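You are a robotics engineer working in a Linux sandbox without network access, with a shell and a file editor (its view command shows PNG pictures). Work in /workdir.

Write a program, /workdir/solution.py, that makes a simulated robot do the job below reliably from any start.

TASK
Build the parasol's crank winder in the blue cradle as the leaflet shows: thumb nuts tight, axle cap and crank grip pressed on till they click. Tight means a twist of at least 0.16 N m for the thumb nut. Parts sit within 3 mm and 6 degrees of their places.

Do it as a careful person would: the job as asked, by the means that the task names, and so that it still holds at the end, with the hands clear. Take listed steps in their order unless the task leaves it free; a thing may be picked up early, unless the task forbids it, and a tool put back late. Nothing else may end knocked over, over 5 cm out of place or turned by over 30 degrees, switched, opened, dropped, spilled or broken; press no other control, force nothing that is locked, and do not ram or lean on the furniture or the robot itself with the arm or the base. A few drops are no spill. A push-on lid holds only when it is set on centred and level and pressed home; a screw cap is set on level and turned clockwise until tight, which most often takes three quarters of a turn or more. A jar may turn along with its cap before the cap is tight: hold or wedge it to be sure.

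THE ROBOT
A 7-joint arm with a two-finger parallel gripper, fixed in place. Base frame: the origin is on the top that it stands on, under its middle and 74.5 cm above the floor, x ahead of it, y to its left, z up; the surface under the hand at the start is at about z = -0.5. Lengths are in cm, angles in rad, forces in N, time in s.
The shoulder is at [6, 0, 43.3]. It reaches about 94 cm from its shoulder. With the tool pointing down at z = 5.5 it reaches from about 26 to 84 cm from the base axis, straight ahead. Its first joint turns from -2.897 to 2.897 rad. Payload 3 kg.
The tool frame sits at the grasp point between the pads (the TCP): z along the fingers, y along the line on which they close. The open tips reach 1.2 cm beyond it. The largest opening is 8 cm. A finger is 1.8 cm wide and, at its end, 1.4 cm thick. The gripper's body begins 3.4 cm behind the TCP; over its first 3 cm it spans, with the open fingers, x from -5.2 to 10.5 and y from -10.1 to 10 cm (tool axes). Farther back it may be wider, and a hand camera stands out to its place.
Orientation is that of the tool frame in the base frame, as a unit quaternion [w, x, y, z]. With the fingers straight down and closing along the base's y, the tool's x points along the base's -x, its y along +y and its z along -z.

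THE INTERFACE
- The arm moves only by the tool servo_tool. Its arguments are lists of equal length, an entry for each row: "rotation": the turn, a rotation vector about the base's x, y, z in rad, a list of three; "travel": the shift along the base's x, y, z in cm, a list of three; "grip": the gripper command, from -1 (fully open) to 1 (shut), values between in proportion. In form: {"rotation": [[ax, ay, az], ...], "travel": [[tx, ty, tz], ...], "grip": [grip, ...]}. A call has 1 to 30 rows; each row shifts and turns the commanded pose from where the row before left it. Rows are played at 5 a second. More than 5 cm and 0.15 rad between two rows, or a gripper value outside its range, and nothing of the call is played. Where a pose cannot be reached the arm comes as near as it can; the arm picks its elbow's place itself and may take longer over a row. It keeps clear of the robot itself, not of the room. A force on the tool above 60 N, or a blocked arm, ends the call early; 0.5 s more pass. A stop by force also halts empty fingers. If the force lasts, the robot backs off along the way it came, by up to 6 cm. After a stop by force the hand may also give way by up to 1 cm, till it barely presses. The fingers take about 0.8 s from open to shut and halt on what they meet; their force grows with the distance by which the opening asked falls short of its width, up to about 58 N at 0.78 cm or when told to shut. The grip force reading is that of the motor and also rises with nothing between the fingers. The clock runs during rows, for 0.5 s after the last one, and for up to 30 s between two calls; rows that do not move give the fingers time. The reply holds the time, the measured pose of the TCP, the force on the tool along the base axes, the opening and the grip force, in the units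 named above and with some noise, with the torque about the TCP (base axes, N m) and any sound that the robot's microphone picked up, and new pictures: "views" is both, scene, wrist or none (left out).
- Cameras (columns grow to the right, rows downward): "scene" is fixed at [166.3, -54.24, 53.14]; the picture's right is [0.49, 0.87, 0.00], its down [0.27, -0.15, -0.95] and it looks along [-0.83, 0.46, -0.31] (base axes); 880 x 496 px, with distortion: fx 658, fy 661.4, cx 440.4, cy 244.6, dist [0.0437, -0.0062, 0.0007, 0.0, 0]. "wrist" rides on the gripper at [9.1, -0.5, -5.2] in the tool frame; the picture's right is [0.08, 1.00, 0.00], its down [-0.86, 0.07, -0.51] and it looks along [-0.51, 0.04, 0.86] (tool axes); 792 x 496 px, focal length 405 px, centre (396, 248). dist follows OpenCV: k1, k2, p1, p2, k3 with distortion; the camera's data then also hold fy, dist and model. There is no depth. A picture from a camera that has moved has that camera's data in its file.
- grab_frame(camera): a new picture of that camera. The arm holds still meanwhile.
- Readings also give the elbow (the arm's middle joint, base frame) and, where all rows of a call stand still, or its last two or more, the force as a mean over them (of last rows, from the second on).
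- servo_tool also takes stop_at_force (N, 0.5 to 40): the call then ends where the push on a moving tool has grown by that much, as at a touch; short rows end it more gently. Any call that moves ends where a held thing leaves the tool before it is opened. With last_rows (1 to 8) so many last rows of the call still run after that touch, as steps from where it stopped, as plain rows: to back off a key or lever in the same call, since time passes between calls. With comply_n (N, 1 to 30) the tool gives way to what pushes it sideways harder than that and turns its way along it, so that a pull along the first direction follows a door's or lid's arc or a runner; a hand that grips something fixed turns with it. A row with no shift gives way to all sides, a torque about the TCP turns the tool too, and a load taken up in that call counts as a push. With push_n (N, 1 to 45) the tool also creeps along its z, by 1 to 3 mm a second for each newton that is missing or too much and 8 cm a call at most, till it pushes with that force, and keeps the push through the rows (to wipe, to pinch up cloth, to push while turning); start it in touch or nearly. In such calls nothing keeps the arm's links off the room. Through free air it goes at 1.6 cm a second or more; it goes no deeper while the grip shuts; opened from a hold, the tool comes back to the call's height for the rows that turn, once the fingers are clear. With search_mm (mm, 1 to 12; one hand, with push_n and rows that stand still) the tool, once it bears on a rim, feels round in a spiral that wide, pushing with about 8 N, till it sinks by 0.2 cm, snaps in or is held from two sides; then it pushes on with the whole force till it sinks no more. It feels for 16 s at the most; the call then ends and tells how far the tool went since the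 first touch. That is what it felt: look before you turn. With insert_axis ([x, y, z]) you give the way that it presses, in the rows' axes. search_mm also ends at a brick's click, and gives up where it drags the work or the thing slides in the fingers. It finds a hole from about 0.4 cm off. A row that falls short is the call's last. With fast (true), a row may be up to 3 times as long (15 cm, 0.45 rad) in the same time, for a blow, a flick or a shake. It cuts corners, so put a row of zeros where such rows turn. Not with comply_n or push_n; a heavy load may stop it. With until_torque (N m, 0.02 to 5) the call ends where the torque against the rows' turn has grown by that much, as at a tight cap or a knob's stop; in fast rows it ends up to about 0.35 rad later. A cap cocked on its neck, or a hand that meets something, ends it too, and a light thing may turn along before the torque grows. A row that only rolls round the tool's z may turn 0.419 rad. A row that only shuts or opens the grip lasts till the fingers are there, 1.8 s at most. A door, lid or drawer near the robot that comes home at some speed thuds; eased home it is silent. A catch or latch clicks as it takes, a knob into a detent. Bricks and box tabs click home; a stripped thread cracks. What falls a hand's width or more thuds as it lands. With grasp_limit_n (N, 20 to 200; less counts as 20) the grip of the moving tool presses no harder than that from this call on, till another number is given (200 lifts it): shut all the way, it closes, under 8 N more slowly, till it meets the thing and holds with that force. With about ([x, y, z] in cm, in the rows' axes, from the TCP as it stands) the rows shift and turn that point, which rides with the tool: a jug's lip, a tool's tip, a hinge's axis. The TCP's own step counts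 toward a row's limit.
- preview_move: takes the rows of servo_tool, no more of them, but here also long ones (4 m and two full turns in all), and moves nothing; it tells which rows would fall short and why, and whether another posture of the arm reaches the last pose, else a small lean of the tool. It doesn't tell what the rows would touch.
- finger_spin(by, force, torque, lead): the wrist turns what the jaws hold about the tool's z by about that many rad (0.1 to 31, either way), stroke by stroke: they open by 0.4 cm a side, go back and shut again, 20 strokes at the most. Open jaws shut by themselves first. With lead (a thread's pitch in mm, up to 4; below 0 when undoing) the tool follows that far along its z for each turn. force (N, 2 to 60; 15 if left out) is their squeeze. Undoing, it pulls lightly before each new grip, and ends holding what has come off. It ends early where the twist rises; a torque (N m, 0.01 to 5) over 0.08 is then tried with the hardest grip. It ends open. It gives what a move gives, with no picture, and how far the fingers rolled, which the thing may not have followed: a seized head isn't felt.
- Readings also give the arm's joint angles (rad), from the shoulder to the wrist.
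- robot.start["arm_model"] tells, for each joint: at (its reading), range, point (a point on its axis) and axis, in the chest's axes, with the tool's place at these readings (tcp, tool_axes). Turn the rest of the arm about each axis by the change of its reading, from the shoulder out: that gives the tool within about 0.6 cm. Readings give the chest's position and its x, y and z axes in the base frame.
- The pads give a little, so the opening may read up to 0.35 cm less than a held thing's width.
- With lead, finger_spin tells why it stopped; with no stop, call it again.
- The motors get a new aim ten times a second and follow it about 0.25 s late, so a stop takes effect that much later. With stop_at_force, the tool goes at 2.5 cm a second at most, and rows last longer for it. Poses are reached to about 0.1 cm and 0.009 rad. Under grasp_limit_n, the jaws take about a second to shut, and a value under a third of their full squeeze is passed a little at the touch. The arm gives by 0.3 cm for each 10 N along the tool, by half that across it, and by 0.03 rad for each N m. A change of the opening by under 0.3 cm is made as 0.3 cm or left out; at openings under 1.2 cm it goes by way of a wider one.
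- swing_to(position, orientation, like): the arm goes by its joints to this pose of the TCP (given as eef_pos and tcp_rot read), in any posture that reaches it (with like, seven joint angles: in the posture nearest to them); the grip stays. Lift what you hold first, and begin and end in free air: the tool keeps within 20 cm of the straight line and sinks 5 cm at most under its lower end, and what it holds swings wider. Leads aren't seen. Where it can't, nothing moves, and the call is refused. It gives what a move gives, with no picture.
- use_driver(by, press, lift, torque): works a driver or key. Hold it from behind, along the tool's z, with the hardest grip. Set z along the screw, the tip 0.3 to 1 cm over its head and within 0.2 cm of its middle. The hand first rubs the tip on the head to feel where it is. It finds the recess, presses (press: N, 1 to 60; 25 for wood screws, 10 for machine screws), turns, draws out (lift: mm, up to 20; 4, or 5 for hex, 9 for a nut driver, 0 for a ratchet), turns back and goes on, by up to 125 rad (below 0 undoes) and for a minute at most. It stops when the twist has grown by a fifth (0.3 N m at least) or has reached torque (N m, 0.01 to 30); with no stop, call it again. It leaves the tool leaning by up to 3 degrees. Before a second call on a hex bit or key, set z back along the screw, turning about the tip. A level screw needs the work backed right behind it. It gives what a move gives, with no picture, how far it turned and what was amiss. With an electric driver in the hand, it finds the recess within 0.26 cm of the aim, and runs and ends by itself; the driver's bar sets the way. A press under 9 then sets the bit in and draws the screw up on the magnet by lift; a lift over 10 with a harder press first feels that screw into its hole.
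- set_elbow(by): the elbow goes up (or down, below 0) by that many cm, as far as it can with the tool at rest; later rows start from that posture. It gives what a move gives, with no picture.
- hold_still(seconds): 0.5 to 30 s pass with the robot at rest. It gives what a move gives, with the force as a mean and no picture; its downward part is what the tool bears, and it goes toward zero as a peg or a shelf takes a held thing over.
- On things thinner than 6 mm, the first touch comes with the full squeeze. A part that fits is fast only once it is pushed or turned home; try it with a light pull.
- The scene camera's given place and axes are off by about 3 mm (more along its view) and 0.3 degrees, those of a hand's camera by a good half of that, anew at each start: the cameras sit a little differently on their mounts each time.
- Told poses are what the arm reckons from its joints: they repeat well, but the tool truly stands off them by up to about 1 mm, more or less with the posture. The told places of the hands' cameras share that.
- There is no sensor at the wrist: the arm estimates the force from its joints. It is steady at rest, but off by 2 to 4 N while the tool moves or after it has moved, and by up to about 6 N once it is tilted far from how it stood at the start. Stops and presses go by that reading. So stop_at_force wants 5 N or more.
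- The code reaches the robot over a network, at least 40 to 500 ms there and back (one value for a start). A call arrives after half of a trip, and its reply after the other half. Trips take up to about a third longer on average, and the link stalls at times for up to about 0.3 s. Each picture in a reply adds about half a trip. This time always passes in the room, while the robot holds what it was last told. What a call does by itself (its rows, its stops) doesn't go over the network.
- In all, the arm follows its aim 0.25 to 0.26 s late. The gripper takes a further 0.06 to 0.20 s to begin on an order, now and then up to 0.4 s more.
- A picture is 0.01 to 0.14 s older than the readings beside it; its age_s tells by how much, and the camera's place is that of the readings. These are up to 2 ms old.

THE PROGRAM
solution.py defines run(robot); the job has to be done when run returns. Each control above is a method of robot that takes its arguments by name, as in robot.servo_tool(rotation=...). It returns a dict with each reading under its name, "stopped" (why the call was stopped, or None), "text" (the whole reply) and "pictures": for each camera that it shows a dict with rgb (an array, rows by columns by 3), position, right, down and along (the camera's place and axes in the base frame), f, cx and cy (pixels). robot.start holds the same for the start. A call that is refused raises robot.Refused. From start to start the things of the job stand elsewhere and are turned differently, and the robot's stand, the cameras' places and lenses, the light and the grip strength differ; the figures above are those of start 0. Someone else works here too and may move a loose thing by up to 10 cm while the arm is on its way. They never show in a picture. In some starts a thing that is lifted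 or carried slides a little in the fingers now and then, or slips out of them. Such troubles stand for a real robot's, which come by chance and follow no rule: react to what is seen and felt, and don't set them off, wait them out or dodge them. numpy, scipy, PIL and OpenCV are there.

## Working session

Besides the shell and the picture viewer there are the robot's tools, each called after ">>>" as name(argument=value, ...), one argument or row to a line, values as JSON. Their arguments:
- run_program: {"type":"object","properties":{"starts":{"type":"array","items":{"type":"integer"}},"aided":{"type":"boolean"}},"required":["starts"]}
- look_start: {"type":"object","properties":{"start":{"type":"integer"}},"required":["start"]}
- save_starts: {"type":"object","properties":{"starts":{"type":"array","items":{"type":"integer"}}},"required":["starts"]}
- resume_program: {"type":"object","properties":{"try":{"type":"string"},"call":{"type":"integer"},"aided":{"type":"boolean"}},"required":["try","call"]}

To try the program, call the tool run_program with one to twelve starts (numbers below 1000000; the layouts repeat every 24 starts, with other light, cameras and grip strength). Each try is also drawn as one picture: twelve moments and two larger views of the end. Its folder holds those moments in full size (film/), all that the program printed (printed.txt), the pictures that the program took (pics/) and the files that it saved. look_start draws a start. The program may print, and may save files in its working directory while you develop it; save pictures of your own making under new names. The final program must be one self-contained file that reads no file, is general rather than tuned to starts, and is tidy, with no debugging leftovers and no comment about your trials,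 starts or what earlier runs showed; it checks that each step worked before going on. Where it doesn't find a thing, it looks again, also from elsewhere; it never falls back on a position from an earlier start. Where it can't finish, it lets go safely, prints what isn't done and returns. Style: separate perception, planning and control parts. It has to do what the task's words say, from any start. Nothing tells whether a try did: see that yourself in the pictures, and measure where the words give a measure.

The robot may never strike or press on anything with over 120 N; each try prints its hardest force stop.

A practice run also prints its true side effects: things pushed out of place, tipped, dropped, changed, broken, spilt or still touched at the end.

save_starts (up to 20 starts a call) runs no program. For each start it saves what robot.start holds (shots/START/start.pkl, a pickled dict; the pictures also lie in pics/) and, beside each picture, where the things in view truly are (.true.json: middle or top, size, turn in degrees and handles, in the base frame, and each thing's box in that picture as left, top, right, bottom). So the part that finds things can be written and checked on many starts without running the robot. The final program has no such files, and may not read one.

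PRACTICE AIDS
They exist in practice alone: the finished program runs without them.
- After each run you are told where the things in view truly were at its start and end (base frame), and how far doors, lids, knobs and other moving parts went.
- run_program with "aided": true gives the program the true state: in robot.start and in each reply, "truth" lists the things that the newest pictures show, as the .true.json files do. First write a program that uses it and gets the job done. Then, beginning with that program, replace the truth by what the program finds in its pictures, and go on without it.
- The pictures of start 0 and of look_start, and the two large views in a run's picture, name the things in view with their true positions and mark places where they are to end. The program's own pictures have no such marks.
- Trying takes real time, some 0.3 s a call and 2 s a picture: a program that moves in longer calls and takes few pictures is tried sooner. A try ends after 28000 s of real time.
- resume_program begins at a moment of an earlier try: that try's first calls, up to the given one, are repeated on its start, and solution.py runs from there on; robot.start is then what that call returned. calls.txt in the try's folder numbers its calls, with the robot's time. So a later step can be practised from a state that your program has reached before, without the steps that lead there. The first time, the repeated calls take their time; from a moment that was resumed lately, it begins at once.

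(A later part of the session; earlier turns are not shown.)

```bash
cd /workdir && cat src/h_job.py
```

```text
# ======================================================================================
# The job: looking about
# ======================================================================================

SEARCH_ORDER = (HOOD, CASE, BLOCK, BUSH, CAP, PAWL, SPOOL, GRIP, NUT, RATCHET, CRANK, AXLE)


class Scout:
    """Moves the hand about the table without touching anything, and keeps the scene up to date."""

    def __init__(self, robot):
        self.arm, self.planner, self.scene = Arm(robot), GraspPlanner(robot.start), Scene()
        self.places = []  # there is table between these points
        self.last_seen = None  # where a thing was that has since gone missing
        self._relief = None, None

    def relief(self, but=()):
        bodies = self.scene.bodies(but)
        if self._relief[0] != bodies:
            self._relief = bodies, Relief(self.scene.table, bodies)
        return self._relief[1]

    def go(self, goal):
        """Takes the tool to a pose by a clear route, slowly where that is tight; gives whether there was one."""
        arm, planner, relief, hull = self.arm, self.planner, self.relief(), self.arm.hull
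        low = planner.low_routes(arm.aim, goal, relief, hull, arm.held(arm.held.shape.bulk)) if arm.held else ()
        for route in itertools.chain(itertools.islice(low, 3), itertools.islice(planner.routes(arm.aim, goal, relief, hull), 10)):
            if arm.reaches(route):
                tight = relief.clearance(np.array([pose(hull) for pose in [arm.aim, *route]])) < 1
                for gently, leg in itertools.groupby(zip(tight[:-1] | tight[1:], route), key=lambda pair: pair[0]):
                    arm.move([pose for _, pose in leg], gently)
                self.keep_posture()
                return True
        return False

    def keep_posture(self):
        """Keeps the elbow up, as the routes are planned for, where there is room to do so."""
        arm, hand = self.arm, self.arm.pose(self.arm.hull)
        if arm.twisted and self.relief().clearance(hand - 3 * UP) > 0:
            arm.raise_elbow()
            if arm.twisted and self.relief().clearance(hand + 8 * cone(-UP, 50 * DEG)[:, None]).min() > 0:
                bearing, _, _, turn = self.planner.kinematics.unroll(arm.aim)[:4]
                arm.untwist(bearing, np.pi - turn)

    def travel(self, goal):
        if not (self.go(goal) or (self.withdraw() and self.go(goal))):
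            raise Trouble("no clear route was found")

    def withdraw(self):
        """Lifts the hand well clear of everything; gives whether it got there."""
        kinematics = self.planner.kinematics
        bearing = kinematics.polar(self.arm.aim.t)[0]
        return any(self.go(kinematics.roll_up([bearing, radius, self.scene.table + height, np.pi, 0, 0]))
                   for height in (30, 18) for radius in (40, 32, 50))

    def look_at(self, point, distance, avoid=(), side=None, **wishes):
        """A wrist picture of a point, or None if there is no place to take it from."""
        arm = self.arm
        side = np.arctan2(arm.aim.R[1, 0], arm.aim.R[0, 0]) if side is None else side
        poses = self.planner.viewpoints(point, distance, arm.camera, self.relief(), arm.hull, side, avoid, **wishes)
        return arm.look() if any(self.go(pose) for pose in itertools.islice(poses, 8)) else None

    def look_around(self, point, distance, count, views=(), **wishes):
        """Adds pictures of a point from other sides to those given, until there are `count`."""
        views = list(views)
        for _ in range(count - len(views)):
            view = self.look_at(point, distance, [view.pose.t for view in views], **wishes)
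            views += [view] if view else []
        return views

    def look_closely(self, body):
        """Pictures of a thing from two sides, with the fingers wide open."""
        self.arm.width = FULL_OPENING
        return self.look_around(body.middle, 12 + 1.2 * body.radius, 2, lowest=6)

    def overview(self):
        """Finds the cradle and the leaflet from high above; gives the pictures taken."""
        arm, scene, kinematics = self.arm, self.scene, self.planner.kinematics
        afar = arm.look_from_afar()
        hints = [kinematics.polar(pose.t) for pose, _, _ in blue_patches(afar, scene.table + PLATE_TOP)]
        for bearing in [b for b, radius in hints if 25 < radius < 80] + [0, 0.9, -0.9, 1.8, -1.8]:
            poses = [kinematics.roll_up([bearing + 0.3 * k, 36, 42, np.pi + 0.25 * k, 0, 0]) for k in (-1, 0, 1)]
            views = [arm.look() for pose in poses if self.go(pose)]
            if views:
                seat_camera(views, sideways=True)
                cradle = find_cradle(views, scene.table)
                leaflet = cradle and find_leaflet([*views, afar], cradle)
                if leaflet:
                    scene.cradle, scene.leaflet = cradle, leaflet
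                    return views
        raise Trouble("the cradle and the leaflet were not found")

    def circle_cradle(self):
        """Looks at the cradle from close by and from all round; gives the pictures."""
        scene = self.scene
        bearing = self.planner.kinematics.polar(scene.cradle.middle)[0]
        views = [self.look_at(scene.cradle.middle, distance, side=bearing + side * DEG, lowest=14, slant=slant * DEG)
                 for side, distance, slant in ((90, 22, 35), (135, 30, 15), (180, 22, 35), (270, 22, 35), (360, 22, 35))]
        views = [view for view in views if view]
        scene.cradle = find_cradle(views, TABLE_GUESS) or scene.cradle
        scene.leaflet = refine_leaflet(scene.leaflet, views)
        return views

    def measure_cradle(self, views):
        """Fixes the cradle's exact place, with its y axis toward the leaflet, and the camera's seat."""
        scene = self.scene
        cradle = calibrate(scene.cradle, views)
        note("cradle", 1.0, cradle.pose.t, cradle.scale, pp(self.arm.mount.error))
        flipped = cradle.pose.R[:, 0] @ scene.leaflet.pose.R[:, 0] < 0
        scene.cradle = cradle.moved_to(cradle.pose @ Pose.at(yaw=np.pi * flipped))
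        scene.leaflet = refine_leaflet(scene.leaflet, views)

    def possible(self, points):
        """Which points a part could lie at: on the table, at whose back the leaflet stands, and in reach."""
        leaflet = self.scene.leaflet
        radius = np.linalg.norm((points - self.planner.kinematics.shoulder)[..., :2], axis=-1)
        across, depth, _ = np.moveaxis(leaflet.pose.inv(points), -1, 0)
        on_table = (depth < 15) & (depth > -58) & (np.abs(across) < 60)
        off_leaflet = (depth < -1) | (np.abs(across) > LEAFLET.high[0] * leaflet.scale + 1)
        off_platform = ((points < Relief.PLATFORM.low) | (points > Relief.PLATFORM.high))[..., :2].any(-1)
        return (radius < 92) & on_table & off_leaflet & off_platform

    def scan(self, centre, reach, sample):
        """Pictures that between them show the table round a point; `sample` is any wrist picture."""
        marks = np.arange(-reach, reach + 1, 3.0)
        points = np.array([(centre[0] + x, centre[1] + y, self.scene.table) for x in marks for y in marks
                           if np.hypot(x, y) <= reach])
        points = points[self.possible(points) & (self.relief().clearance(points[:, None] + 2.5 * UP) > 0)]
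        poses = self.planner.tour(points, sample, self.relief(), self.arm.hull, self.arm.aim)
        return [self.arm.look() for pose in poses if self.go(pose)]

    def missing(self):
        """The shapes of which fewer are known than the job has."""
        wanted = [BLOCK] + [step.shape for step in STEPS]
        known = [body.shape for body in self.scene.bodies() + self.arm.load]
        return [shape for shape in SEARCH_ORDER for _ in range(wanted.count(shape) - known.count(shape))]

    def search(self, views, centre, reach, kind=Search):
        """Adds the missing things that these views show; gives whether all are known now."""
        scene = self.scene
        search = kind(views, scene, centre, reach, self.possible)
        for shape in self.missing():
            stands = [Body(AXLE, block.pose.shifted(BLOCK_FLOOR * block.scale), block.scale)
                      for block in scene.loose if block.shape is BLOCK and shape is AXLE]
            fit = None if any(map(scene.admits, stands)) else search.find(shape)
            note("search", kind.__name__, nm(shape), fit and (fit.score, pp(fit.body.pose)) or len(stands) or None)
            scene.loose += [fit.body] if fit else filter(scene.admits, stands)
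        return not self.missing()

    def survey(self):
        """Finds the cradle and all the parts round it."""
        views = self.overview()
        views += self.circle_cradle()
        centre = self.scene.cradle.middle
        views += self.scan(centre, 50, views[0])
        self.measure_cradle(views)
        if not self.search(views, centre, 60):
            self.search(views + self.scan(centre, 70, views[0]), centre, 80)
        self.places = self.scene.table_outline()
        return True

    def seek(self):
        """Looks for what is missing: round the place where it was last seen, then farther and farther off."""
        centre = self.scene.cradle.middle
        near, self.last_seen = centre if self.last_seen is None else np.r_[self.last_seen[:2], centre[2]], None
        if not self.missing():
            return
        self.arm.width = FULL_OPENING
        views = self.look_around(near, 27, 3, lowest=14)
        if views and (self.search(views, near, 25) or self.search(views, near, 14, FallenSearch)):
            return
        views += [self.arm.look()]
        views += self.scan(near, 30, views[-1])
        if self.search(views, near, 40) or self.search(self.look_around(centre, 22, 4, lowest=12), centre, 14, FallenSearch):
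            return
        if not self.search(views + self.scan(centre, 70, views[-1]), centre, 80):
            self.scene.mirages = []

    def forget(self, *bodies):
        for body in bodies:
            note("forget", nm(body.shape))
            self.scene.loose.remove(body)
            self.last_seen = body.middle

    def notice_moves(self, view):
        """Forgets the loose things that a picture should show but doesn't."""
        for body in list(self.scene.loose):
            others = self.scene.around(body)
            shown = view.shows(body(body.shape.bulk), [*others, *view.blockers]).mean()
            if (shown > 0.8 and view.pixel_size(body.middle) < 0.09 and paint_share(body, [view], others) < 0.1
                    and Fit(body, [view], LYING, others).support < 0.35):
                self.forget(body)

    def locate(self, shape):
        """A loose part, measured from close by, and the pictures that show it."""
        scene = self.scene
        if self.last_seen is not None or all(body.shape is not shape for body in scene.loose):
            self.seek()
        body = next((body for body in reversed(scene.loose) if body.shape is shape), None)
        if not body:
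            raise Trouble("it was not found")
        views = self.look_closely(body)
        block = next((b for b in scene.loose if b.shape is BLOCK and flat_distance(b.middle, body.middle) < 1), None)
        if views and block and shape is AXLE:
            block = scene.replace(block, measure(block, views, scene.around(block)).body)
            fit, least, doubted = measure_axle(block, views, scene.around(body)), 0.22, [block, body]
        else:
            fit, least, doubted = views and measure(body, views, scene.around(body)), 0.33, [body]
        note("measure", *(fit and (fit.score, fit.support, "moved", (fit.body.middle - body.middle).round(2), "tilt", fit.body.tilt / DEG, "low", fit.body.lowest - scene.table)))
        if not fit or fit.score < least:
            self.forget(*doubted)
            scene.mirages.append(body)
            raise Trouble("it is not where it was seen")
        body = scene.replace(body, fit.body)
        for view in views:
            self.notice_moves(view)
        if self.last_seen is not None:
            raise Trouble("something near it has moved")
        return body, views

    def refresh(self, shape, views):
        """Measures a part of the winder, or the cradle, anew."""
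        body = self.scene.fixed(shape)
        play = dict(turn=0.02 * len(views), tilt=0.02) if shape is CRANK else dict(turn=0.005)
        freedom = leeway(shift=0.04 * len(views), height=0.02 * len(views), **play)
        options = dict(others=self.scene.around(body), tolerances=(4, 3, 2, 1.2, 0.8, 0.6))
        fit = Fit(body, views, freedom, **options)
        if shape is CRANK and (len(views) > 1 or fit.support < 0.35):
            swung = [body.moved_to(body.pose.turned(UP * turn * DEG)) for turn in range(-15, 16, 3)]
            fit = best_fit(swung, views, freedom, **options)
        note("  host", nm(shape), fit.support, fit.count, pp(body.pose.inv @ fit.body.pose))
        if fit.support > 0.35:
            self.scene.replace(body, fit.body)
```

```bash
cd /workdir && cat src/i_build.py
```

```text
# ======================================================================================
# The job: building
# ======================================================================================

NUT_PITCH = 0.1
NUT_TORQUE_WANTED, NUT_TORQUE_LEAST = 0.22, 0.18
SWING_ALLOWED = 2.5 * DEG
TRIES = 14


class Builder(Scout):
    """Fits the parts one by one, checks each, and tries again where something went wrong."""

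    def __init__(self, robot):
        super().__init__(robot)
        self.bad_grasps = []  # tool poses at which taking a part has failed

    def seat(self, step):
        """Where the step's part is to stand: straight below the top of its guide."""
        host = self.scene.fixed(step.host)
        return Pose.at(*host(step.seat + step.entry * UP), host.pose.yaw).shifted(-step.entry * host.scale * UP)

    def sits(self, step, body, short=0.0):
        """Whether a part is on its guide, and no more than `short` above its seat."""
        off, folds = self.seat(step).inv @ body.pose, body.shape.folds
        turn = wrap(off.yaw, 2 * np.pi / folds) if folds else 0
        play = 3 * DEG if body.shape in (SPOOL, RATCHET) else 0
        return (np.hypot(*off.t[:2]) < 0.25 and -0.4 < off.t[2] < short * body.scale + 0.27
                and body.tilt < (5.5 + 8 * short) * DEG and abs(turn) < 4 * DEG + play)

    def choose(self, body, options):
        """The first grasp and goal that the robot's own check finds in reach, or None."""
        kinematics = self.planner.kinematics

        def in_reach(tool):
            return self.arm.reaches(kinematics.blend([kinematics.unroll(self.arm.aim), kinematics.unroll(tool)]))

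        def untried(tool):
            return all(np.linalg.norm(tool.step_to(bad)) > 0.4 for bad in self.bad_grasps)

        options = ((grasp, goal) for grasp, goal in options if untried(body.pose @ grasp.hold))
        for grasp, goal in itertools.islice(options, 20):
            if not in_reach(body.pose @ grasp.hold):
                self.bad_grasps.append(body.pose @ grasp.hold)
            elif in_reach(goal @ grasp.hold):
                return grasp, goal
        return None

    def take(self, body, grasp, views):
        """Looks once more from right above the part, then shuts the fingers on it."""
        arm, scene = self.arm, self.scene
        arm.width = grasp.opening
        self.bad_grasps.append(body.pose @ grasp.hold)
        self.travel(hover_over(body.pose @ grasp.hold, body))
        view = arm.look()
        self.notice_moves(view)
        if self.last_seen is not None:
            self.bad_grasps.pop()
            raise Trouble("something has moved")
        body = scene.replace(body, Fit(body, [view, view, *views], LYING, scene.around(body)).body)
        tool = body.pose @ grasp.hold
        arm.move([tool @ Pose.at(z=-0.4)], gently=True)
        arm.settle(tool @ Pose.at(z=-0.4), within=0.07, tries=2)
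        arm.feel(tool, 7)
        opening = arm.set_width(0)
        note("closed", opening, "want", grasp.width, pp(tool.inv @ arm.pose))
        if not grasp.width - 0.5 < opening < grasp.width + 0.25:
            arm.set_width(grasp.opening)
            arm.move([hover_over(tool, body)], gently=True)
            raise Trouble("the fingers did not get a proper hold")
        self.bad_grasps.pop()
        scene.loose.remove(body)
        scene.mirages = [body] if body.shape is AXLE else []
        arm.clicked = False
        arm.held = body.moved_to(grasp.hold.inv.shifted(arm.pose.inv(tool.t) * (1, 0, 1)))
        if body.shape is AXLE and 2 * DEG < body.tilt < UPRIGHT:  # it would bind in its block
            arm.move([tool.turned(turn_between(body.pose.axis, UP), about=body(AXLE_PIVOT))], gently=True)

    def release(self):
        """Opens the fingers and draws them back; gives the part."""
        arm, body = self.arm, self.arm.load[0]
        self.scene.loose.append(body)
        arm.held = None
        arm.set_width(arm.opening + 0.9)
        arm.follow([hover_over(arm.aim, body)], stride=1.0)
        return body

    def ways_aside(self, step, body, grasps):
        return self.planner.settings_down(step, body, self.seat(step), grasps, np.array(self.places), self.relief([body]))

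    def put_down(self, tool):
        self.travel(tool.shifted(1.3 * UP))
        self.arm.feel(tool.shifted(-0.3 * UP), 8)
        note("down", (self.arm.pose.t - tool.t).round(2))
        self.release()

    def empty_hand(self, step):
        """After a mishap: sets down what is still held, or remembers where it was lost."""
        arm = self.arm
        if arm.held and arm.set_width(0) < arm.EMPTY:
            self.last_seen, arm.held = arm.pose.t, None
        if arm.held:
            grasp = Grasp(arm.held.pose.inv, arm.opening, 0, 0)
            _, goal = next(self.ways_aside(step, arm.load[0], [grasp]), (None, None))
            if not goal:
                raise Trouble("there is no place to set it down")
            self.put_down(goal @ grasp.hold)

    def line_up(self, step, turn):
        """Brings the held part just over its guide, by a picture of both; gives the tool's pose at the seat."""
        arm, entry = self.arm, step.entry * self.scene.scale

        def seated():
            return self.seat(step) @ Pose.at(yaw=turn) @ arm.held.pose.inv

        for _ in range(3):
            self.travel(seated().shifted(UP * (entry + SLIDE + 0.8)))
            view, expected = arm.look(), seated()
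            fit = measure_held(arm.load[0], view, self.scene.built)
            note("held", fit.support, fit.count, pp(arm.pose.inv @ fit.body.pose @ arm.held.pose.inv))
            if fit.support < 0.2:
                break
            arm.held, view.blockers[1] = fit.body.moved_to(arm.pose.inv @ fit.body.pose), fit.body
            self.refresh(step.host, [view])
            if np.linalg.norm(expected.step_to(seated()), axis=1) @ (1, 3) < 0.5:
                arm.settle(seated().shifted(UP * (entry + 0.3)))
                return seated()
        raise Trouble("it keeps shifting in the fingers")

    def insert(self, step, goal):
        """Lowers the held part along its guide as far as it goes by a light push."""
        arm, scale = self.arm, self.scene.scale
        turn = goal.yaw - self.seat(step).yaw
        for twist in np.array([0, 0, 15, -15, 30] if step.shape in (SPOOL, RATCHET, CRANK) else [0, 0]) * DEG:
            tool = self.line_up(step, turn + twist)
            drop = self.planner.drop(step, tool, self.relief(), arm.opening)
            bottom, enough = tool.shifted(UP * (drop or -0.5)), tool.t[2] + drop + step.short * scale + 0.28
            arm.feel(bottom, 10)
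            note("lowered", (arm.pose.t - tool.t).round(2), "drop", drop, arm.clicked)
            if arm.pose.t[2] > enough:
                if step.host is not CRANK or arm.pose.t[2] > tool.t[2] + step.entry * scale - 0.4:
                    arm.feel_for_hole()
                note("searched", (arm.pose.t - tool.t).round(2))
                arm.feel(Pose(tool.R, [*arm.aim.t[:2], bottom.t[2]]), 25)
                note("pushed", (arm.pose.t - tool.t).round(2), arm.clicked)
            if arm.pose.t[2] <= enough:
                if twist:
                    axle = self.seat(step).t
                    arm.move([arm.aim.turned(-UP * angle, axle) for angle in (twist + np.sign(twist) * 5 * DEG, twist)])
                return
        raise Trouble("it does not go on")

    def screw(self, step, nut):
        """Runs a nut down its stud and tightens it."""
        arm, kinematics, seat = self.arm, self.planner.kinematics, self.seat(step)
        arm.width, pitch, gap = 2.2 * nut.scale + 0.75, NUT_PITCH * nut.scale, max(nut.pose.t[2] - seat.t[2], 0)
        poses = [kinematics.roll_up([*kinematics.polar(seat.t), seat.t[2] + 1.45, kinematics.mid_turn - k * arm.ROLL, 0, 0])
                 for k in np.arange(-5.5, 6)]
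        clear = self.planner.assess(poses, self.relief([nut]), hand_points(arm.width))[1] > 0
        stroke = max(np.split(np.flatnonzero(clear), np.flatnonzero(np.diff(np.flatnonzero(clear)) > 1) + 1), key=len)
        if len(stroke) < 8:
            raise Trouble("there is no room to turn it")
        start, advance = poses[stroke[0]].shifted(UP * gap), pitch * (len(stroke) - 1) * arm.ROLL / (2 * np.pi)
        self.travel(hover_over(start, nut))
        arm.move([start], gently=True)
        arm.settle(start, within=0.05, tries=2)
        twirls = int(min(gap, step.short * nut.scale) / advance) + 1
        for _ in range(twirls):
            arm.twirl(len(stroke) - 1, gap / twirls)
        note("twirled", gap, len(stroke))
        nut, borne = self.scene.replace(nut, nut.moved_to(seat)), [0.0]
        while len(borne) < 12 and max(borne) < NUT_TORQUE_WANTED:
            borne.append(arm.tighten(NUT_TORQUE_WANTED))
        arm.follow([hover_over(arm.aim, nut)], stride=1.0)
        if max(borne) < NUT_TORQUE_LEAST:
            raise Trouble("it has not come tight")
        return nut

    def press(self, step, body):
        """Presses a part home with the fingertips."""
        arm, top = self.arm, self.seat(step).t + UP * (body.shape.high[2] * body.scale + 1.2)
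        tools = [Pose(pointing_down(yaw * DEG), top) for yaw in range(0, 360, 15)]
        width = 2.05 * body.scale if body.shape is BUSH else 0  # on the rim of a bush, else on the middle
        tool = min(tools, key=lambda tool: self.planner.rate([tool], self.relief([body]), width)
                   + 0.05 * np.linalg.norm(arm.aim.step_to(tool)[1]))
        self.travel(tool.shifted(UP * (step.entry + 0.7)))
        arm.set_width(width)
        arm.move([tool.shifted(UP * max(step.short + 0.4, body.pose.t[2] - self.seat(step).t[2] + 0.3))], gently=True)
        arm.settle(arm.aim, within=0.05, tries=3)
        arm.feel(tool, 6)
        arm.push_down(tool.t[2] if body.shape is BUSH else -np.inf)
        note("press", (arm.pose.t - tool.t).round(2), arm.clicked or body.shape is BUSH)
        arm.follow([tool.shifted(UP * (step.entry + 0.5))], stride=1.0)

    def on_guide(self, step, body, views):
        """The best fit of a part at any height on its guide."""
        guesses = [body.moved_to(self.seat(step).shifted(UP * z)) for z in np.arange(0, step.entry + 0.2, 0.2)]
        return pin_down(guesses, views, 0.3, self.scene.around(body), leeway(height=0.3, tilt=0.03))

    def seek(self):
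        """Looks for what is missing, and first whether the part whose turn it is has ended up on its guide."""
        step = STEPS[len(self.scene.built)]
        body = Body(step.shape, self.seat(step), self.scene.scale)
        if step.shape in self.missing() and (self.last_seen is None or flat_distance(self.last_seen, body.middle) < 8):
            views = self.look_closely(body)
            fit = views and self.on_guide(step, body, views)
            note("guide", fit and (fit.score, fit.support, pp(body.pose.inv @ fit.body.pose)))
            if fit and fit.support > 0.45 and fit.score > 0.33:
                self.scene.loose.append(fit.body)
        super().seek()

    def check(self, step, body):
        """Looks at a fitted part from two sides, and counts it as built if it sits."""
        scene, views = self.scene, self.look_closely(body)
        if not views:
            raise Trouble("it can't be seen from close by")
        self.refresh(step.host, views)
        if step.shape is CAP:
            self.refresh(CRANK, views)
        seat, fit = self.seat(step), self.on_guide(step, body, views)
        home = Fit(body.moved_to(seat), views, leeway(shift=0.05, height=0.05, turn=0.02), scene.around(body))
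        note("check", home.score, home.support, pp(seat.inv @ home.body.pose), "free", fit.score, pp(seat.inv @ fit.body.pose))
        if fit.support < home.support + 0.05 or fit.score < 0.2:
            fit = home
        body = scene.replace(body, fit.body)
        if fit.support < 0.36 or fit.score < 0.2 or not self.sits(step, body):
            raise Trouble("it does not sit in its place")
        scene.loose.remove(body)
        scene.built.append(body if body.shape is CRANK else body.moved_to(Pose.at(*body.pose.t, body.pose.yaw)))

    def straighten_crank(self):
        """Gives whether the crank lies along the case; if not, turns it back by its grip."""
        arm, scene = self.arm, self.scene
        crank, grip = scene.fixed(CRANK), scene.fixed(GRIP)
        swing = wrap(crank.pose.yaw - scene.fixed(CASE).pose.yaw)
        note("swing", swing / DEG)
        grasps = self.planner.grasps(grip, self.relief([grip]), STEPS[-1].pinches[0].on(grip))
        if abs(swing) < SWING_ALLOWED or not grasps:
            return abs(swing) < SWING_ALLOWED
        tool, arm.width = grip.pose @ grasps[0].hold, grasps[0].opening
        self.travel(hover_over(tool, grip))
        arm.move([tool], gently=True)
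        arm.set_width(0)
        arm.follow([tool.turned(-swing * UP, about=crank.pose.t)], stride=0.2)
        arm.set_width(FULL_OPENING)
        arm.follow([hover_over(arm.aim, grip)], stride=1.0)
        scene.replace(grip, grip.moved_to(grip.pose.turned(-swing * UP, about=crank.pose.t)))
        self.refresh(CRANK, self.look_around(crank.middle, 16, 2))
        return False

    def attempt(self, step):
        """Fits a part if it can be taken straight to its seat, else makes it easier to take; gives whether it is on."""
        self.empty_hand(step)
        if self.arm.twisted:
            self.withdraw()
        body, views = self.locate(step.shape)
        if not self.sits(step, body, step.short):
            relief = self.relief([body])
            direct = self.choose(body, self.planner.fittings(step, body, self.seat(step), relief))
            plan = direct or self.choose(body, self.ways_aside(step, body, self.planner.grasps(body, relief)))
            if not plan:
                self.scene.loose.sort(key=lambda other: other is not body)  # so that its twin is tried next
                raise Trouble("the fingers can't get at it")
            grasp, goal = plan
            note("direct" if direct else "aside", pp(grasp.hold), "tilt", angle_between((body.pose @ grasp.hold).axis, -UP) / DEG, pp(goal))
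            self.take(body, grasp, views)
            if not direct:
                self.put_down(goal @ grasp.hold)
                return False
            self.insert(step, goal)
            if step.shape in (BUSH, CAP):
                self.arm.feel(self.arm.aim.shifted(-2 * UP), 16)
            body = self.release()
        if step.shape is NUT:
            body = self.screw(step, body)
        elif step.short and not self.arm.clicked:
            self.press(step, body)
        self.check(step, body)
        return True

    def persist(self, name, attempt, *arguments):
        """Repeats an attempt until it tells that it is done."""
        for _ in range(TRIES):
            note("=====", name, self.places and dump(self))
            try:
                if attempt(*arguments):
                    return
            except (Trouble, self.arm.robot.Refused) as trouble:
                print(f"{name}: {trouble}")
        raise Trouble(f"gave up on the {name}")

    def build(self):
        self.persist("survey", self.survey)
        for step in STEPS[len(self.scene.built):]:
            self.arm.clicked = False
            self.persist(step.name, self.attempt, step)
        self.persist("crank's turn", self.straighten_crank)

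    def leave(self):
        """Sets down whatever is still held, and draws the hand back."""
        if self.arm.held:
            self.empty_hand(STEPS[len(self.scene.built)])
        return self.withdraw()


def run(robot):
    builder = Builder(robot)
    try:
        builder.build()
        print("The winder is built.")
    except Trouble as trouble:
        print(f"Stopped: {trouble}. Not fitted:", [step.name for step in STEPS[len(builder.scene.built):]])
    with contextlib.suppress(Trouble):
        builder.persist("withdrawal", builder.leave)
```

```bash
cd /workdir && cat src/g_control.py src/d_find.py
```

```text
# ======================================================================================
# Control
# ======================================================================================


class Arm:
    """Drives the tool through poses and keeps its latest readings."""

    STILL = np.zeros(3), np.zeros(3)
    ROLL = 0.4  # the turn of one row that only rolls the tool
    GIVE = np.array([0.015, 0.015, 0.03])  # cm for each N, with the tool pointing down
    EMPTY = 0.25  # shut fingers that hold something are open by more than this

    def __init__(self, robot):
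        self.robot = robot
        self.mount = Mount()
        self.held = None  # the body in the fingers, in the tool frame
        self.clicked = False
        self._read(robot.start)
        self.aim = self.pose
        self.width = self.opening
        self.camera = self.pose.inv @ self.look().told

    def _read(self, reply):
        w, x, y, z = reply["tcp_rot"]
        self.pose = Pose(Rotation.from_quat([x, y, z, w]).as_matrix(), reply["eef_pos"])
        self.opening, self.joints = reply["opening"], np.array(reply["joint angles"])
        self.force, self.torque = np.array(reply["contact_force"]), reply["wrist_torque"][2]
        self.clicked |= any(sound in str(reply.get("heard")) for sound in ("snap", "click"))
        return reply

    @property
    def twisted(self):
        """Whether the elbow has drifted to one side, or the wrist has turned over."""
        return abs(self.joints[2]) > 0.5 or abs(self.joints[4]) > 1.6

    @property
    def load(self):
        """What the fingers hold, in the base frame, as a list."""
        return [self.held.moved_to(self.pose @ self.held.pose)] if self.held else []

    @property
    def hull(self):
        """Points all over the hand and what it holds, in the tool frame."""
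        load = [self.held(self.held.shape.bulk), self.held(self.held.shape.edges[::3, 0])] if self.held else []
        return np.concatenate([hand_points(max(self.opening, self.width)), *load])

    def _subdivide(self, poses, stride):
        """The way from the commanded pose through these poses, in steps that fit into one row each."""
        steps = []
        for a, b in zip([self.aim, *poses], poses):
            shift, turn = a.step_to(b)
            count = int(max(np.linalg.norm(shift) / stride, np.linalg.norm(turn) / 0.145)) + 1
            steps += [a.shifted(shift * k / count).turned(turn * k / count) for k in range(1, count + 1)]
        return steps

    def _rows(self, poses):
        return [a.step_to(b) for a, b in zip([self.aim, *poses], poses)]

    def _arguments(self, rows, widths=None):
        widths = np.full(len(rows), self.width) if widths is None else np.array(widths)
        return dict(travel=[shift.tolist() for shift, _ in rows], rotation=[turn.tolist() for _, turn in rows],
                    grip=np.clip(1 - 2 * widths / FULL_OPENING, -1, 1).tolist())

    def reaches(self, poses):
        """Whether the robot's own check finds all of these poses in reach, one after the other."""
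        rows = self._rows(poses[::-1][::len(poses) // 30 + 1][::-1])
        return "would fall short" not in self.robot.preview_move(**self._arguments(rows))["text"]

    def follow(self, poses, stride=4.5, **options):
        """Moves through the poses, by at most `stride` in each row; gives why it was stopped, or None."""
        stopped = None
        while poses and not stopped:
            poses = self._subdivide(poses, stride)
            leg, poses = poses[:30], poses[30:]
            reply = self._read(self.robot.servo_tool(**self._arguments(self._rows(leg)), **options))
            stopped, fell_short = reply["stopped"], "out of reach" in reply["text"]
            self.aim = self.pose if stopped or fell_short else leg[-1]
            if fell_short and np.linalg.norm(self.pose.step_to(leg[-1]), axis=1) @ (1, 10) > 0.7:
                stopped = stopped or "out of reach"
        if self.held and ("left the tool" in str(stopped) or self.opening < self.EMPTY):
            raise Trouble("it slipped out of the fingers")
        return stopped

    def move(self, poses, gently=False):
        """Moves through poses where nothing should be in the way; `gently` is slow, and stops at a touch."""
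        stopped = self.follow(poses, 0.5, stop_at_force=14) if gently else self.follow(poses)
        if stopped:
            raise Trouble(f"a move ended early ({stopped.split(';')[0]})")

    def feel(self, pose, force):
        """Creeps toward a pose until the tool is there or is pushed back with this force, then eases off."""
        self.follow([pose], 0.2, stop_at_force=force)
        if np.linalg.norm(self.aim.t - self.pose.t) > 0.3:
            self.follow([self.pose])

    def feel_for_hole(self):
        self.follow([self.aim] * 2, push_n=10, search_mm=3, insert_axis=[0, 0, -1])
        self.aim = self.pose

    def push_down(self, home):
        """Pushes straight down, harder and harder, till something clicks or the tool sinks no more; then eases off.

        At the height `home`, a light push is enough to tell that it sinks no more.
        """
        start, rest, push = self.aim, self.force, np.zeros(3)
        for _ in range(14):
            height = self.pose.t[2]
            stopped = self.follow([self.aim.shifted(self.GIVE * np.maximum(push - 53 * UP, -11))], 0.06)
            push = self.force - rest
            note("push", push[2], height - self.pose.t[2], push[:2], self.clicked)
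            firm = push[2] > (18 if self.pose.t[2] < home + 0.05 else 48)
            if stopped or self.clicked or (firm and self.pose.t[2] > height - 0.03):
                break
        self.follow([Pose(start.R, [*start.t[:2], self.pose.t[2] + 0.3])], 0.15)

    def settle(self, pose, within=0.03, tries=4):
        """Nudges the tool until its measured pose is the one asked."""
        if np.linalg.norm(self.aim.step_to(pose)) > 0.01:
            self.follow([pose])
        for _ in range(tries):
            shift, turn = self.pose.step_to(pose)
            if np.linalg.norm(shift * (1, 1, 0.5)) < within and np.linalg.norm(turn) < 0.006:
                break
            self.follow([self.aim.shifted(0.6 * shift).turned(0.6 * turn)])
        self.aim = pose

    def raise_elbow(self):
        self._read(self.robot.set_elbow(by=30))

    def untwist(self, bearing, roll):
        """Swings the arm into the posture with upper arm and forearm in one upright plane; needs free air."""
        _, pitch, twist, elbow, wrist, bend, _ = self.joints
        like = np.array([bearing, pitch * np.cos(twist), 0, elbow, 0, bend * np.cos(wrist), roll]).tolist()
        x, y, z, w = Rotation.from_matrix(self.aim.R).as_quat().tolist()
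        with contextlib.suppress(self.robot.Refused):
            self._read(self.robot.swing_to(position=self.aim.t.tolist(), orientation=[w, x, y, z], like=like))
            self.aim = self.pose

    def set_width(self, width):
        """Opens or shuts the fingers, with their full force; gives the opening."""
        self.width = min(width, FULL_OPENING)
        self._read(self.robot.servo_tool(**self._arguments([self.STILL]), grasp_limit_n=200))
        return self.opening

    def twirl(self, rolls, advance):
        """One quick clockwise stroke on a free-running nut, with a grip so light that it slips when the nut seats."""
        forth, back = ([(np.zeros(3), self.aim.axis * self.ROLL * way)] * rolls for way in (1, -1))
        rows = [self.STILL, (self.aim.axis * advance, np.zeros(3)), *forth, self.STILL, *back]
        widths = [0] * (rolls + 2) + [self.width] * (rolls + 1)
        stopped = self._read(self.robot.servo_tool(**self._arguments(rows, widths), grasp_limit_n=20))["stopped"]
        self.aim = self.pose if stopped else self.aim @ Pose.at(z=advance)
        if stopped:
            raise Trouble(f"a stroke was {stopped}")

    def tighten(self, torque):
        """One slow clockwise stroke with the hardest grip, till a nut resists with about this torque.

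        Gives the torque that the nut then bears at rest: what the reading loses as the fingers let go.
        """
        start, width = self.aim, self.width
        self.set_width(0)
        self.follow([start @ Pose.at(yaw=angle) for angle in np.linspace(0.1, 2.8, 28)], until_torque=torque)
        self.follow([self.aim @ Pose.at(yaw=0.06)] * 3)
        loaded = self.torque
        self.set_width(width)
        borne = loaded - self.torque
        note("tighten", (start.inv @ self.pose).yaw, borne)
        self.move([start])
        return borne

    def look(self):
        """A wrist picture."""
        picture = self.robot.grab_frame(camera="wrist")["pictures"]["wrist"]
        return View(picture, self.mount, self.pose, [Body(jaws(round(self.opening, 1)), self.pose), *self.load])

    def look_from_afar(self):
        """A picture of the fixed camera."""
        return View(self.robot.grab_frame(camera="scene")["pictures"]["scene"], Mount())
# ======================================================================================
# Perception: finding things on the table
# ======================================================================================

TABLE_GUESS = -0.5
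LYING, LEANING = leeway(height=0.06, tilt=0.005), leeway(height=0.5, tilt=0.2)


def best_fit(guesses, views, freedom, others=(), **options):
    return max((Fit(guess, views, freedom, others, **options) for guess in guesses), key=lambda fit: fit.support)


def pin_down(guesses, views, span, others=(), freedom=LYING):
    """The best fit among guesses that may be off by `span` and by a few degrees."""
    if span > 1:
        guesses, span = [body for _, body in sweep(guesses, views, span, others, keep=4, slack=3)], 0.5
    shape = guesses[0].shape
    turns = np.array([-1, 0, 1]) * min(0.12 / shape.radius, 0.1)
    guesses = [body.moved_to(body.pose.turned(UP * turn, about=body.middle)) for body in guesses for turn in turns]
    return best_fit([body for _, body in sweep(guesses, views, span, others)], views, freedom, others)


def all_turns(shape, scale, rests, at, step=0.35):
    """A body at a place in each of these rests, turned all round by steps of about so many cm at its rim."""
    bodies = []
    for rest in rests:
        folds = shape.folds if abs(rest.axis[2]) > 0.99 else 1
        count = int(np.clip(2 * np.pi * shape.radius / step, 24, 90) / folds) if folds else 1
        bodies += [Body(shape, Pose.at(*at, 2 * np.pi * k / count / max(folds, 1)) @ Pose(rest.R, rest.t * scale), scale)
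                   for k in range(count)]
    return bodies


def measure(body, views, others, rounds=3):
    """The best fit to close pictures of a thing that lies about where this body does, on whichever face."""
    at, span = (*body.middle[:2], body.lowest), 0.8 + 0.2 * body.radius
    fit = max((pin_down(all_turns(body.shape, body.scale, [rest], at), views, span, others, LYING)
               for rest in body.shape.rests), key=lambda fit: fit.score + 0.03 * (fit.body.tilt < 0.1))
    leaning = pin_down([body, fit.body], views, 0.5, others, LEANING)
    fit = leaning if leaning.score > fit.score + 0.06 else fit
    if rounds > 1 and flat_distance(fit.body.middle, body.middle) > 0.7 * span:
        return max(fit, measure(fit.body, views, others, rounds - 1), key=lambda fit: fit.score)
    return fit


def measure_axle(block, views, others):
    """The best fit of the axle in its block, where it may lean to any side."""
    guesses = [axle.moved_to(axle.pose.turned(turn_between(UP, way), about=axle(AXLE_PIVOT)))
               for axle in all_turns(AXLE, block.scale, AXLE.rests[:1], block(BLOCK_FLOOR))
               for way in [UP, *cone(UP, 9 * DEG, 24)]]
    return pin_down(guesses, views, 0.2, others, leeway(shift=0.1, height=0.06, tilt=0.02))


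def measure_held(body, view, others):
    """The fit of a part between the fingers, where it may have slid or swung."""
    axes, pads = view.tool.R, view.tool([0, 0, 0.4])
    options = dict(axes=axes, tolerances=(5, 3, 2, 1.2, 0.8, 0.6))
    fit = Fit(body, [view], [0.1, 0.05, 0.05, 0.01, 0.03, 0.05, 0.005], others, **options)
    swung = [body.moved_to(body.pose.turned(axes[:, 1] * angle * abs(angle), pads).shifted(-0.5 * UP))
             for angle in np.linspace(-0.72, 0.72, 25)]
    guesses = [guess for _, guess in sweep(swung, [view], 1.2, others, keep=5, slack=3, along=axes.T[::2], close=True)]
    slid = best_fit(guesses, [view], [0.3, 0.05, 0.3, 0.02, 0.1, 0.1, 1e-5], others, **options)
    return slid if slid.support > max(fit.support + 0.1, 0.3) else fit


def seat_camera(views, sideways):
    """Shifts the wrist camera's seat until the fingers show where they are; gives the shift (tool frame)."""
    across = (-0.3, 0, 0.3) if sideways else (0,)
    shifts = []
    for view in views:
        fingers = view.blockers[0]
        guesses = [fingers.moved_to(view.tool @ Pose(t=shift))
                   for shift in itertools.product(across, across, (-0.3, -0.15, 0, 0.15, 0.3))]
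        fit = best_fit(guesses, [view], leeway(shift=0.3 if sideways else 0.03, height=0.3, turn=0),
                       axes=view.tool.R, tolerances=(5, 3, 2, 1, 0.7))
        shifts.append(-view.tool.inv(fit.body.pose.t))
    shift = np.median(shifts, axis=0)
    view.mount.error = view.mount.error @ Pose(t=view.pose.R.T @ view.tool.R @ shift)
    return shift


def blue_patches(view, height):
    """The blue patches of a picture as rectangles at a height: pose, length and width, the largest first."""
    _, labels, stats, _ = cv2.connectedComponentsWithStats(view.paints["blue"])
    for k in np.argsort(-stats[1:, cv2.CC_STAT_AREA])[:5] + 1:
        points = view.at_height(np.argwhere(labels == k)[:, ::-1], height)
        (x, y), (a, b), angle = cv2.minAreaRect(points[:, :2].astype(np.float32))
        yield Pose.at(x, y, height - PLATE_TOP, (angle + 90 * (a < b)) * DEG), max(a, b), min(a, b)


def find_cradle(views, table):
    """The cradle, which also gives the table's height and the size of all parts; None if it isn't seen."""
    size = CRADLE.high - CRADLE.low
    guesses = [Body(CRADLE, pose, length / size[0] - 0.01)
               for view in views for rise in (-0.6, 0, 0.6)
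               for pose, length, width in blue_patches(view, table + rise + PLATE_TOP)
               if abs(length / size[0] - 1) < 0.2 and abs(width / size[1] - length / size[0]) < 0.12]
    if not guesses:
        return None
    guesses = [body for _, body in sweep(guesses, views, 0.6, keep=5)]
    fit = best_fit(guesses, views, leeway(height=1.0, size=0.05), tolerances=(4, 3, 2, 1.5, 1, 0.8))
    return fit.body if fit.support > 0.3 else None


def calibrate(cradle, views):
    """Refines the wrist camera's seat and the cradle together, from views all round it."""
    cradle = Fit(cradle, views, leeway(height=0.5, size=0.05), mount=views[0].mount).body
    shift = seat_camera(views, sideways=False)
    return Fit(cradle.moved_to(cradle.pose.shifted(-UP * shift[2])), views, leeway(height=0.5, size=0.05),
               mount=views[0].mount, tolerances=(1, 0.6, 0.6)).body


def find_leaflet(views, cradle):
    """The leaflet, which stands facing one long side of the cradle; None if it isn't seen."""
    guesses = [Body(LEAFLET, cradle.pose @ Pose.at(yaw=side + yaw) @ Pose.at(x, y), size)
               for side in (0, np.pi) for yaw in np.arange(-18, 19, 4) * DEG
               for x in (-9, -3, 3, 9) for y in (16, 22) for size in (0.95, 1.02, 1.09, 1.16)]
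    guesses = [body for _, body in sweep(guesses, views, 4, keep=8, slack=5)]
    fit = best_fit(guesses, views, leeway(shift=3, size=0.1), tolerances=(8, 6, 4, 3, 2, 1.5, 1))
    return fit.body if fit.support > 0.35 else None


def refine_leaflet(leaflet, views):
    return Fit(leaflet, views, leeway(height=1, size=0.05), tolerances=(5, 3, 2, 1)).body


class Scene:
    """What is known of the table: the fixed things, the loose parts, and those already built in."""

    def __init__(self):
        self.cradle = self.leaflet = None
        self.loose, self.built = [], []
        self.mirages = []  # bodies that are known not to be there

    @property
    def table(self):
        return self.cradle.pose.t[2] if self.cradle else TABLE_GUESS

    @property
    def scale(self):
        return self.cradle.scale

    def bodies(self, but=()):
        return [b for b in (self.cradle, self.leaflet, *self.loose, *self.built) if b and b not in but]

    def fixed(self, shape):
        return next(body for body in (self.cradle, *self.built) if body.shape is shape)

    def table_outline(self):
        """Points that are surely on the table, whose edges run about along the leaflet's, judged by what is on it."""
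        points = self.leaflet.pose.inv([np.zeros(3), *[body.middle for body in self.bodies()]])
        low, high = points.min(0), points.max(0)
        corners = [(side, depth + 0.08 * abs(side - across), 0)
                   for across, depth, _ in points for side in (0.9 * low[0], 0.9 * high[0])]
        return list(self.leaflet.pose([*points, *corners]))

    def admits(self, body):
        """Whether a body could be there: not inside known ones, nor where it was looked for in vain."""
        points = body(body.shape.bulk)
        return (sum(other.shape.holds(other.local(points)).mean() for other in self.around(body)) < 0.15
                and all(np.linalg.norm(m.middle - body.middle) > 1.5 for m in self.mirages if m.shape is body.shape))

    def replace(self, old, new):
        self.cradle = new if old is self.cradle else self.cradle
        self.loose, self.built = ([new if b is old else b for b in bodies] for bodies in (self.loose, self.built))
        return new

    def around(self, body):
        """The other bodies that may hide a part of this one."""
        return [b for b in self.bodies([body]) if flat_distance(b.middle, body.middle) < b.radius + body.radius + 8]


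class Search:
    """Finds things that lie on the table: paint tells where to look, edges tell what lies there."""

    CELL = 0.25
    HEIGHTS = (0.6,)

    def __init__(self, views, scene, centre, reach, possible):
        self.views, self.scene, self.possible = views, scene, possible
        marks = np.arange(-reach, reach, self.CELL)
        z, x, y = np.meshgrid(scene.table + np.array(self.HEIGHTS), centre[0] + marks, centre[1] + marks, indexing="ij")
        self.grid = np.stack([x, y, z], -1).reshape(-1, len(marks), 3)
        self.pixels = [view.project(self.grid).astype(np.float32) for view in views]
        self.weights = [np.float32(np.minimum(40 / np.linalg.norm(self.grid - view.pose.t, axis=2), 1.5) ** 3)
                        for view in views]

    def ignored(self, shape):
        """The bodies whose pixels say nothing about where the shape is."""
        return self.scene.bodies()

    def spots(self, shape, count):
        """The places, best first, where most views show the shape's paint."""
        votes, weights = 0, 0.15
        for view, pixels, weight in zip(self.views, self.pixels, self.weights):
            free = 1 - view.covered_by([*self.ignored(shape), *view.blockers])
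            weight = weight * cv2.remap(free, pixels, None, cv2.INTER_NEAREST)
            votes += weight * cv2.remap(view.paints[shape.paint], pixels, None, cv2.INTER_LINEAR) / 255
            weights += weight
        width, votes = min(shape.high[:2] - shape.low[:2]) / self.CELL, votes / weights
        votes = cv2.GaussianBlur(votes, (0, 0), 0.3 * width) - 0.6 * cv2.GaussianBlur(votes, (0, 0), width)
        layers, apart = votes.reshape(len(self.HEIGHTS), -1, votes.shape[1]), int(1.5 * width)
        peaks = votes == ndimage.maximum_filter(layers, (3, apart, apart)).reshape(votes.shape)
        peaks &= (votes > 0.08) & self.possible(self.grid)
        return self.grid[peaks][np.argsort(-votes[peaks])[:count]]

    def sightings(self, shape, count):
        """For each likely spot: the spot, the nearest views that show it, and the bodies round it."""
        known = self.scene.bodies()
        for spot in self.spots(shape, count):
            views = [view for view in self.views if view.shows(spot, [*known, *view.blockers])[0]
                     and view.frames(view.project(spot), 0.6 * shape.radius / view.pixel_size(spot))]
            if views:
                yield (spot, sorted(views, key=lambda view: view.pixel_size(spot))[:4],
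                       [body for body in known if flat_distance(body.middle, spot) < body.radius + 8])

    def fits(self, shape):
        sightings = list(self.sightings(shape, 8))
        for rests, (spot, views, near) in itertools.product((shape.rests[:1], shape.rests[1:]), sightings):
            guesses = all_turns(shape, self.scene.scale, rests, (*spot[:2], self.scene.table))
            yield pin_down(guesses, views, 0.2 + 0.85 * shape.radius, near)

    def find(self, shape, least=0.34, sure=0.47):
        """The best fit of a shape where nothing is known to be, or None."""
        found = None
        for fit in self.fits(shape):
            score = fit.score * (1 if len(fit.views) > 1 else 0.8)
            if score > least and self.possible(fit.body.middle) and self.scene.admits(fit.body):
                least, found = score, fit
            if least >= sure:
                break
        return found


class FallenSearch(Search):
    """Finds a thing that has come to lie on or against others."""

    HEIGHTS = (0.8, 1.6, 2.4, 3.4, 4.6, 5.8, 7.0, 8.4, 10.0)

    def ignored(self, shape):
        return [body for body in self.scene.bodies() if body.shape.paint in (shape.paint, None)]

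    def fits(self, shape):
        for spot, views, near in self.sightings(shape, 4):
            if not near:
                continue
            guesses = [body.moved_to(body.pose.shifted(spot - body.middle))
                       for body in all_turns(shape, self.scene.scale, shape.leanings, spot, step=1.2)]
            guesses = [body for _, body in sweep(guesses, views[:1], 0.7 * shape.radius, near, keep=60, slack=3)]
            sight = unit(spot - views[0].pose.t)
            guesses = [body for _, body in sweep(guesses, views, 2.5, near, keep=12, slack=3, along=[sight])]
            yield max((Fit(body, views, LEANING, near, tolerances=(6, 4, 3, 2, 1.2, 0.8, 0.6)) for body in guesses),
                      key=lambda fit: fit.score)
```

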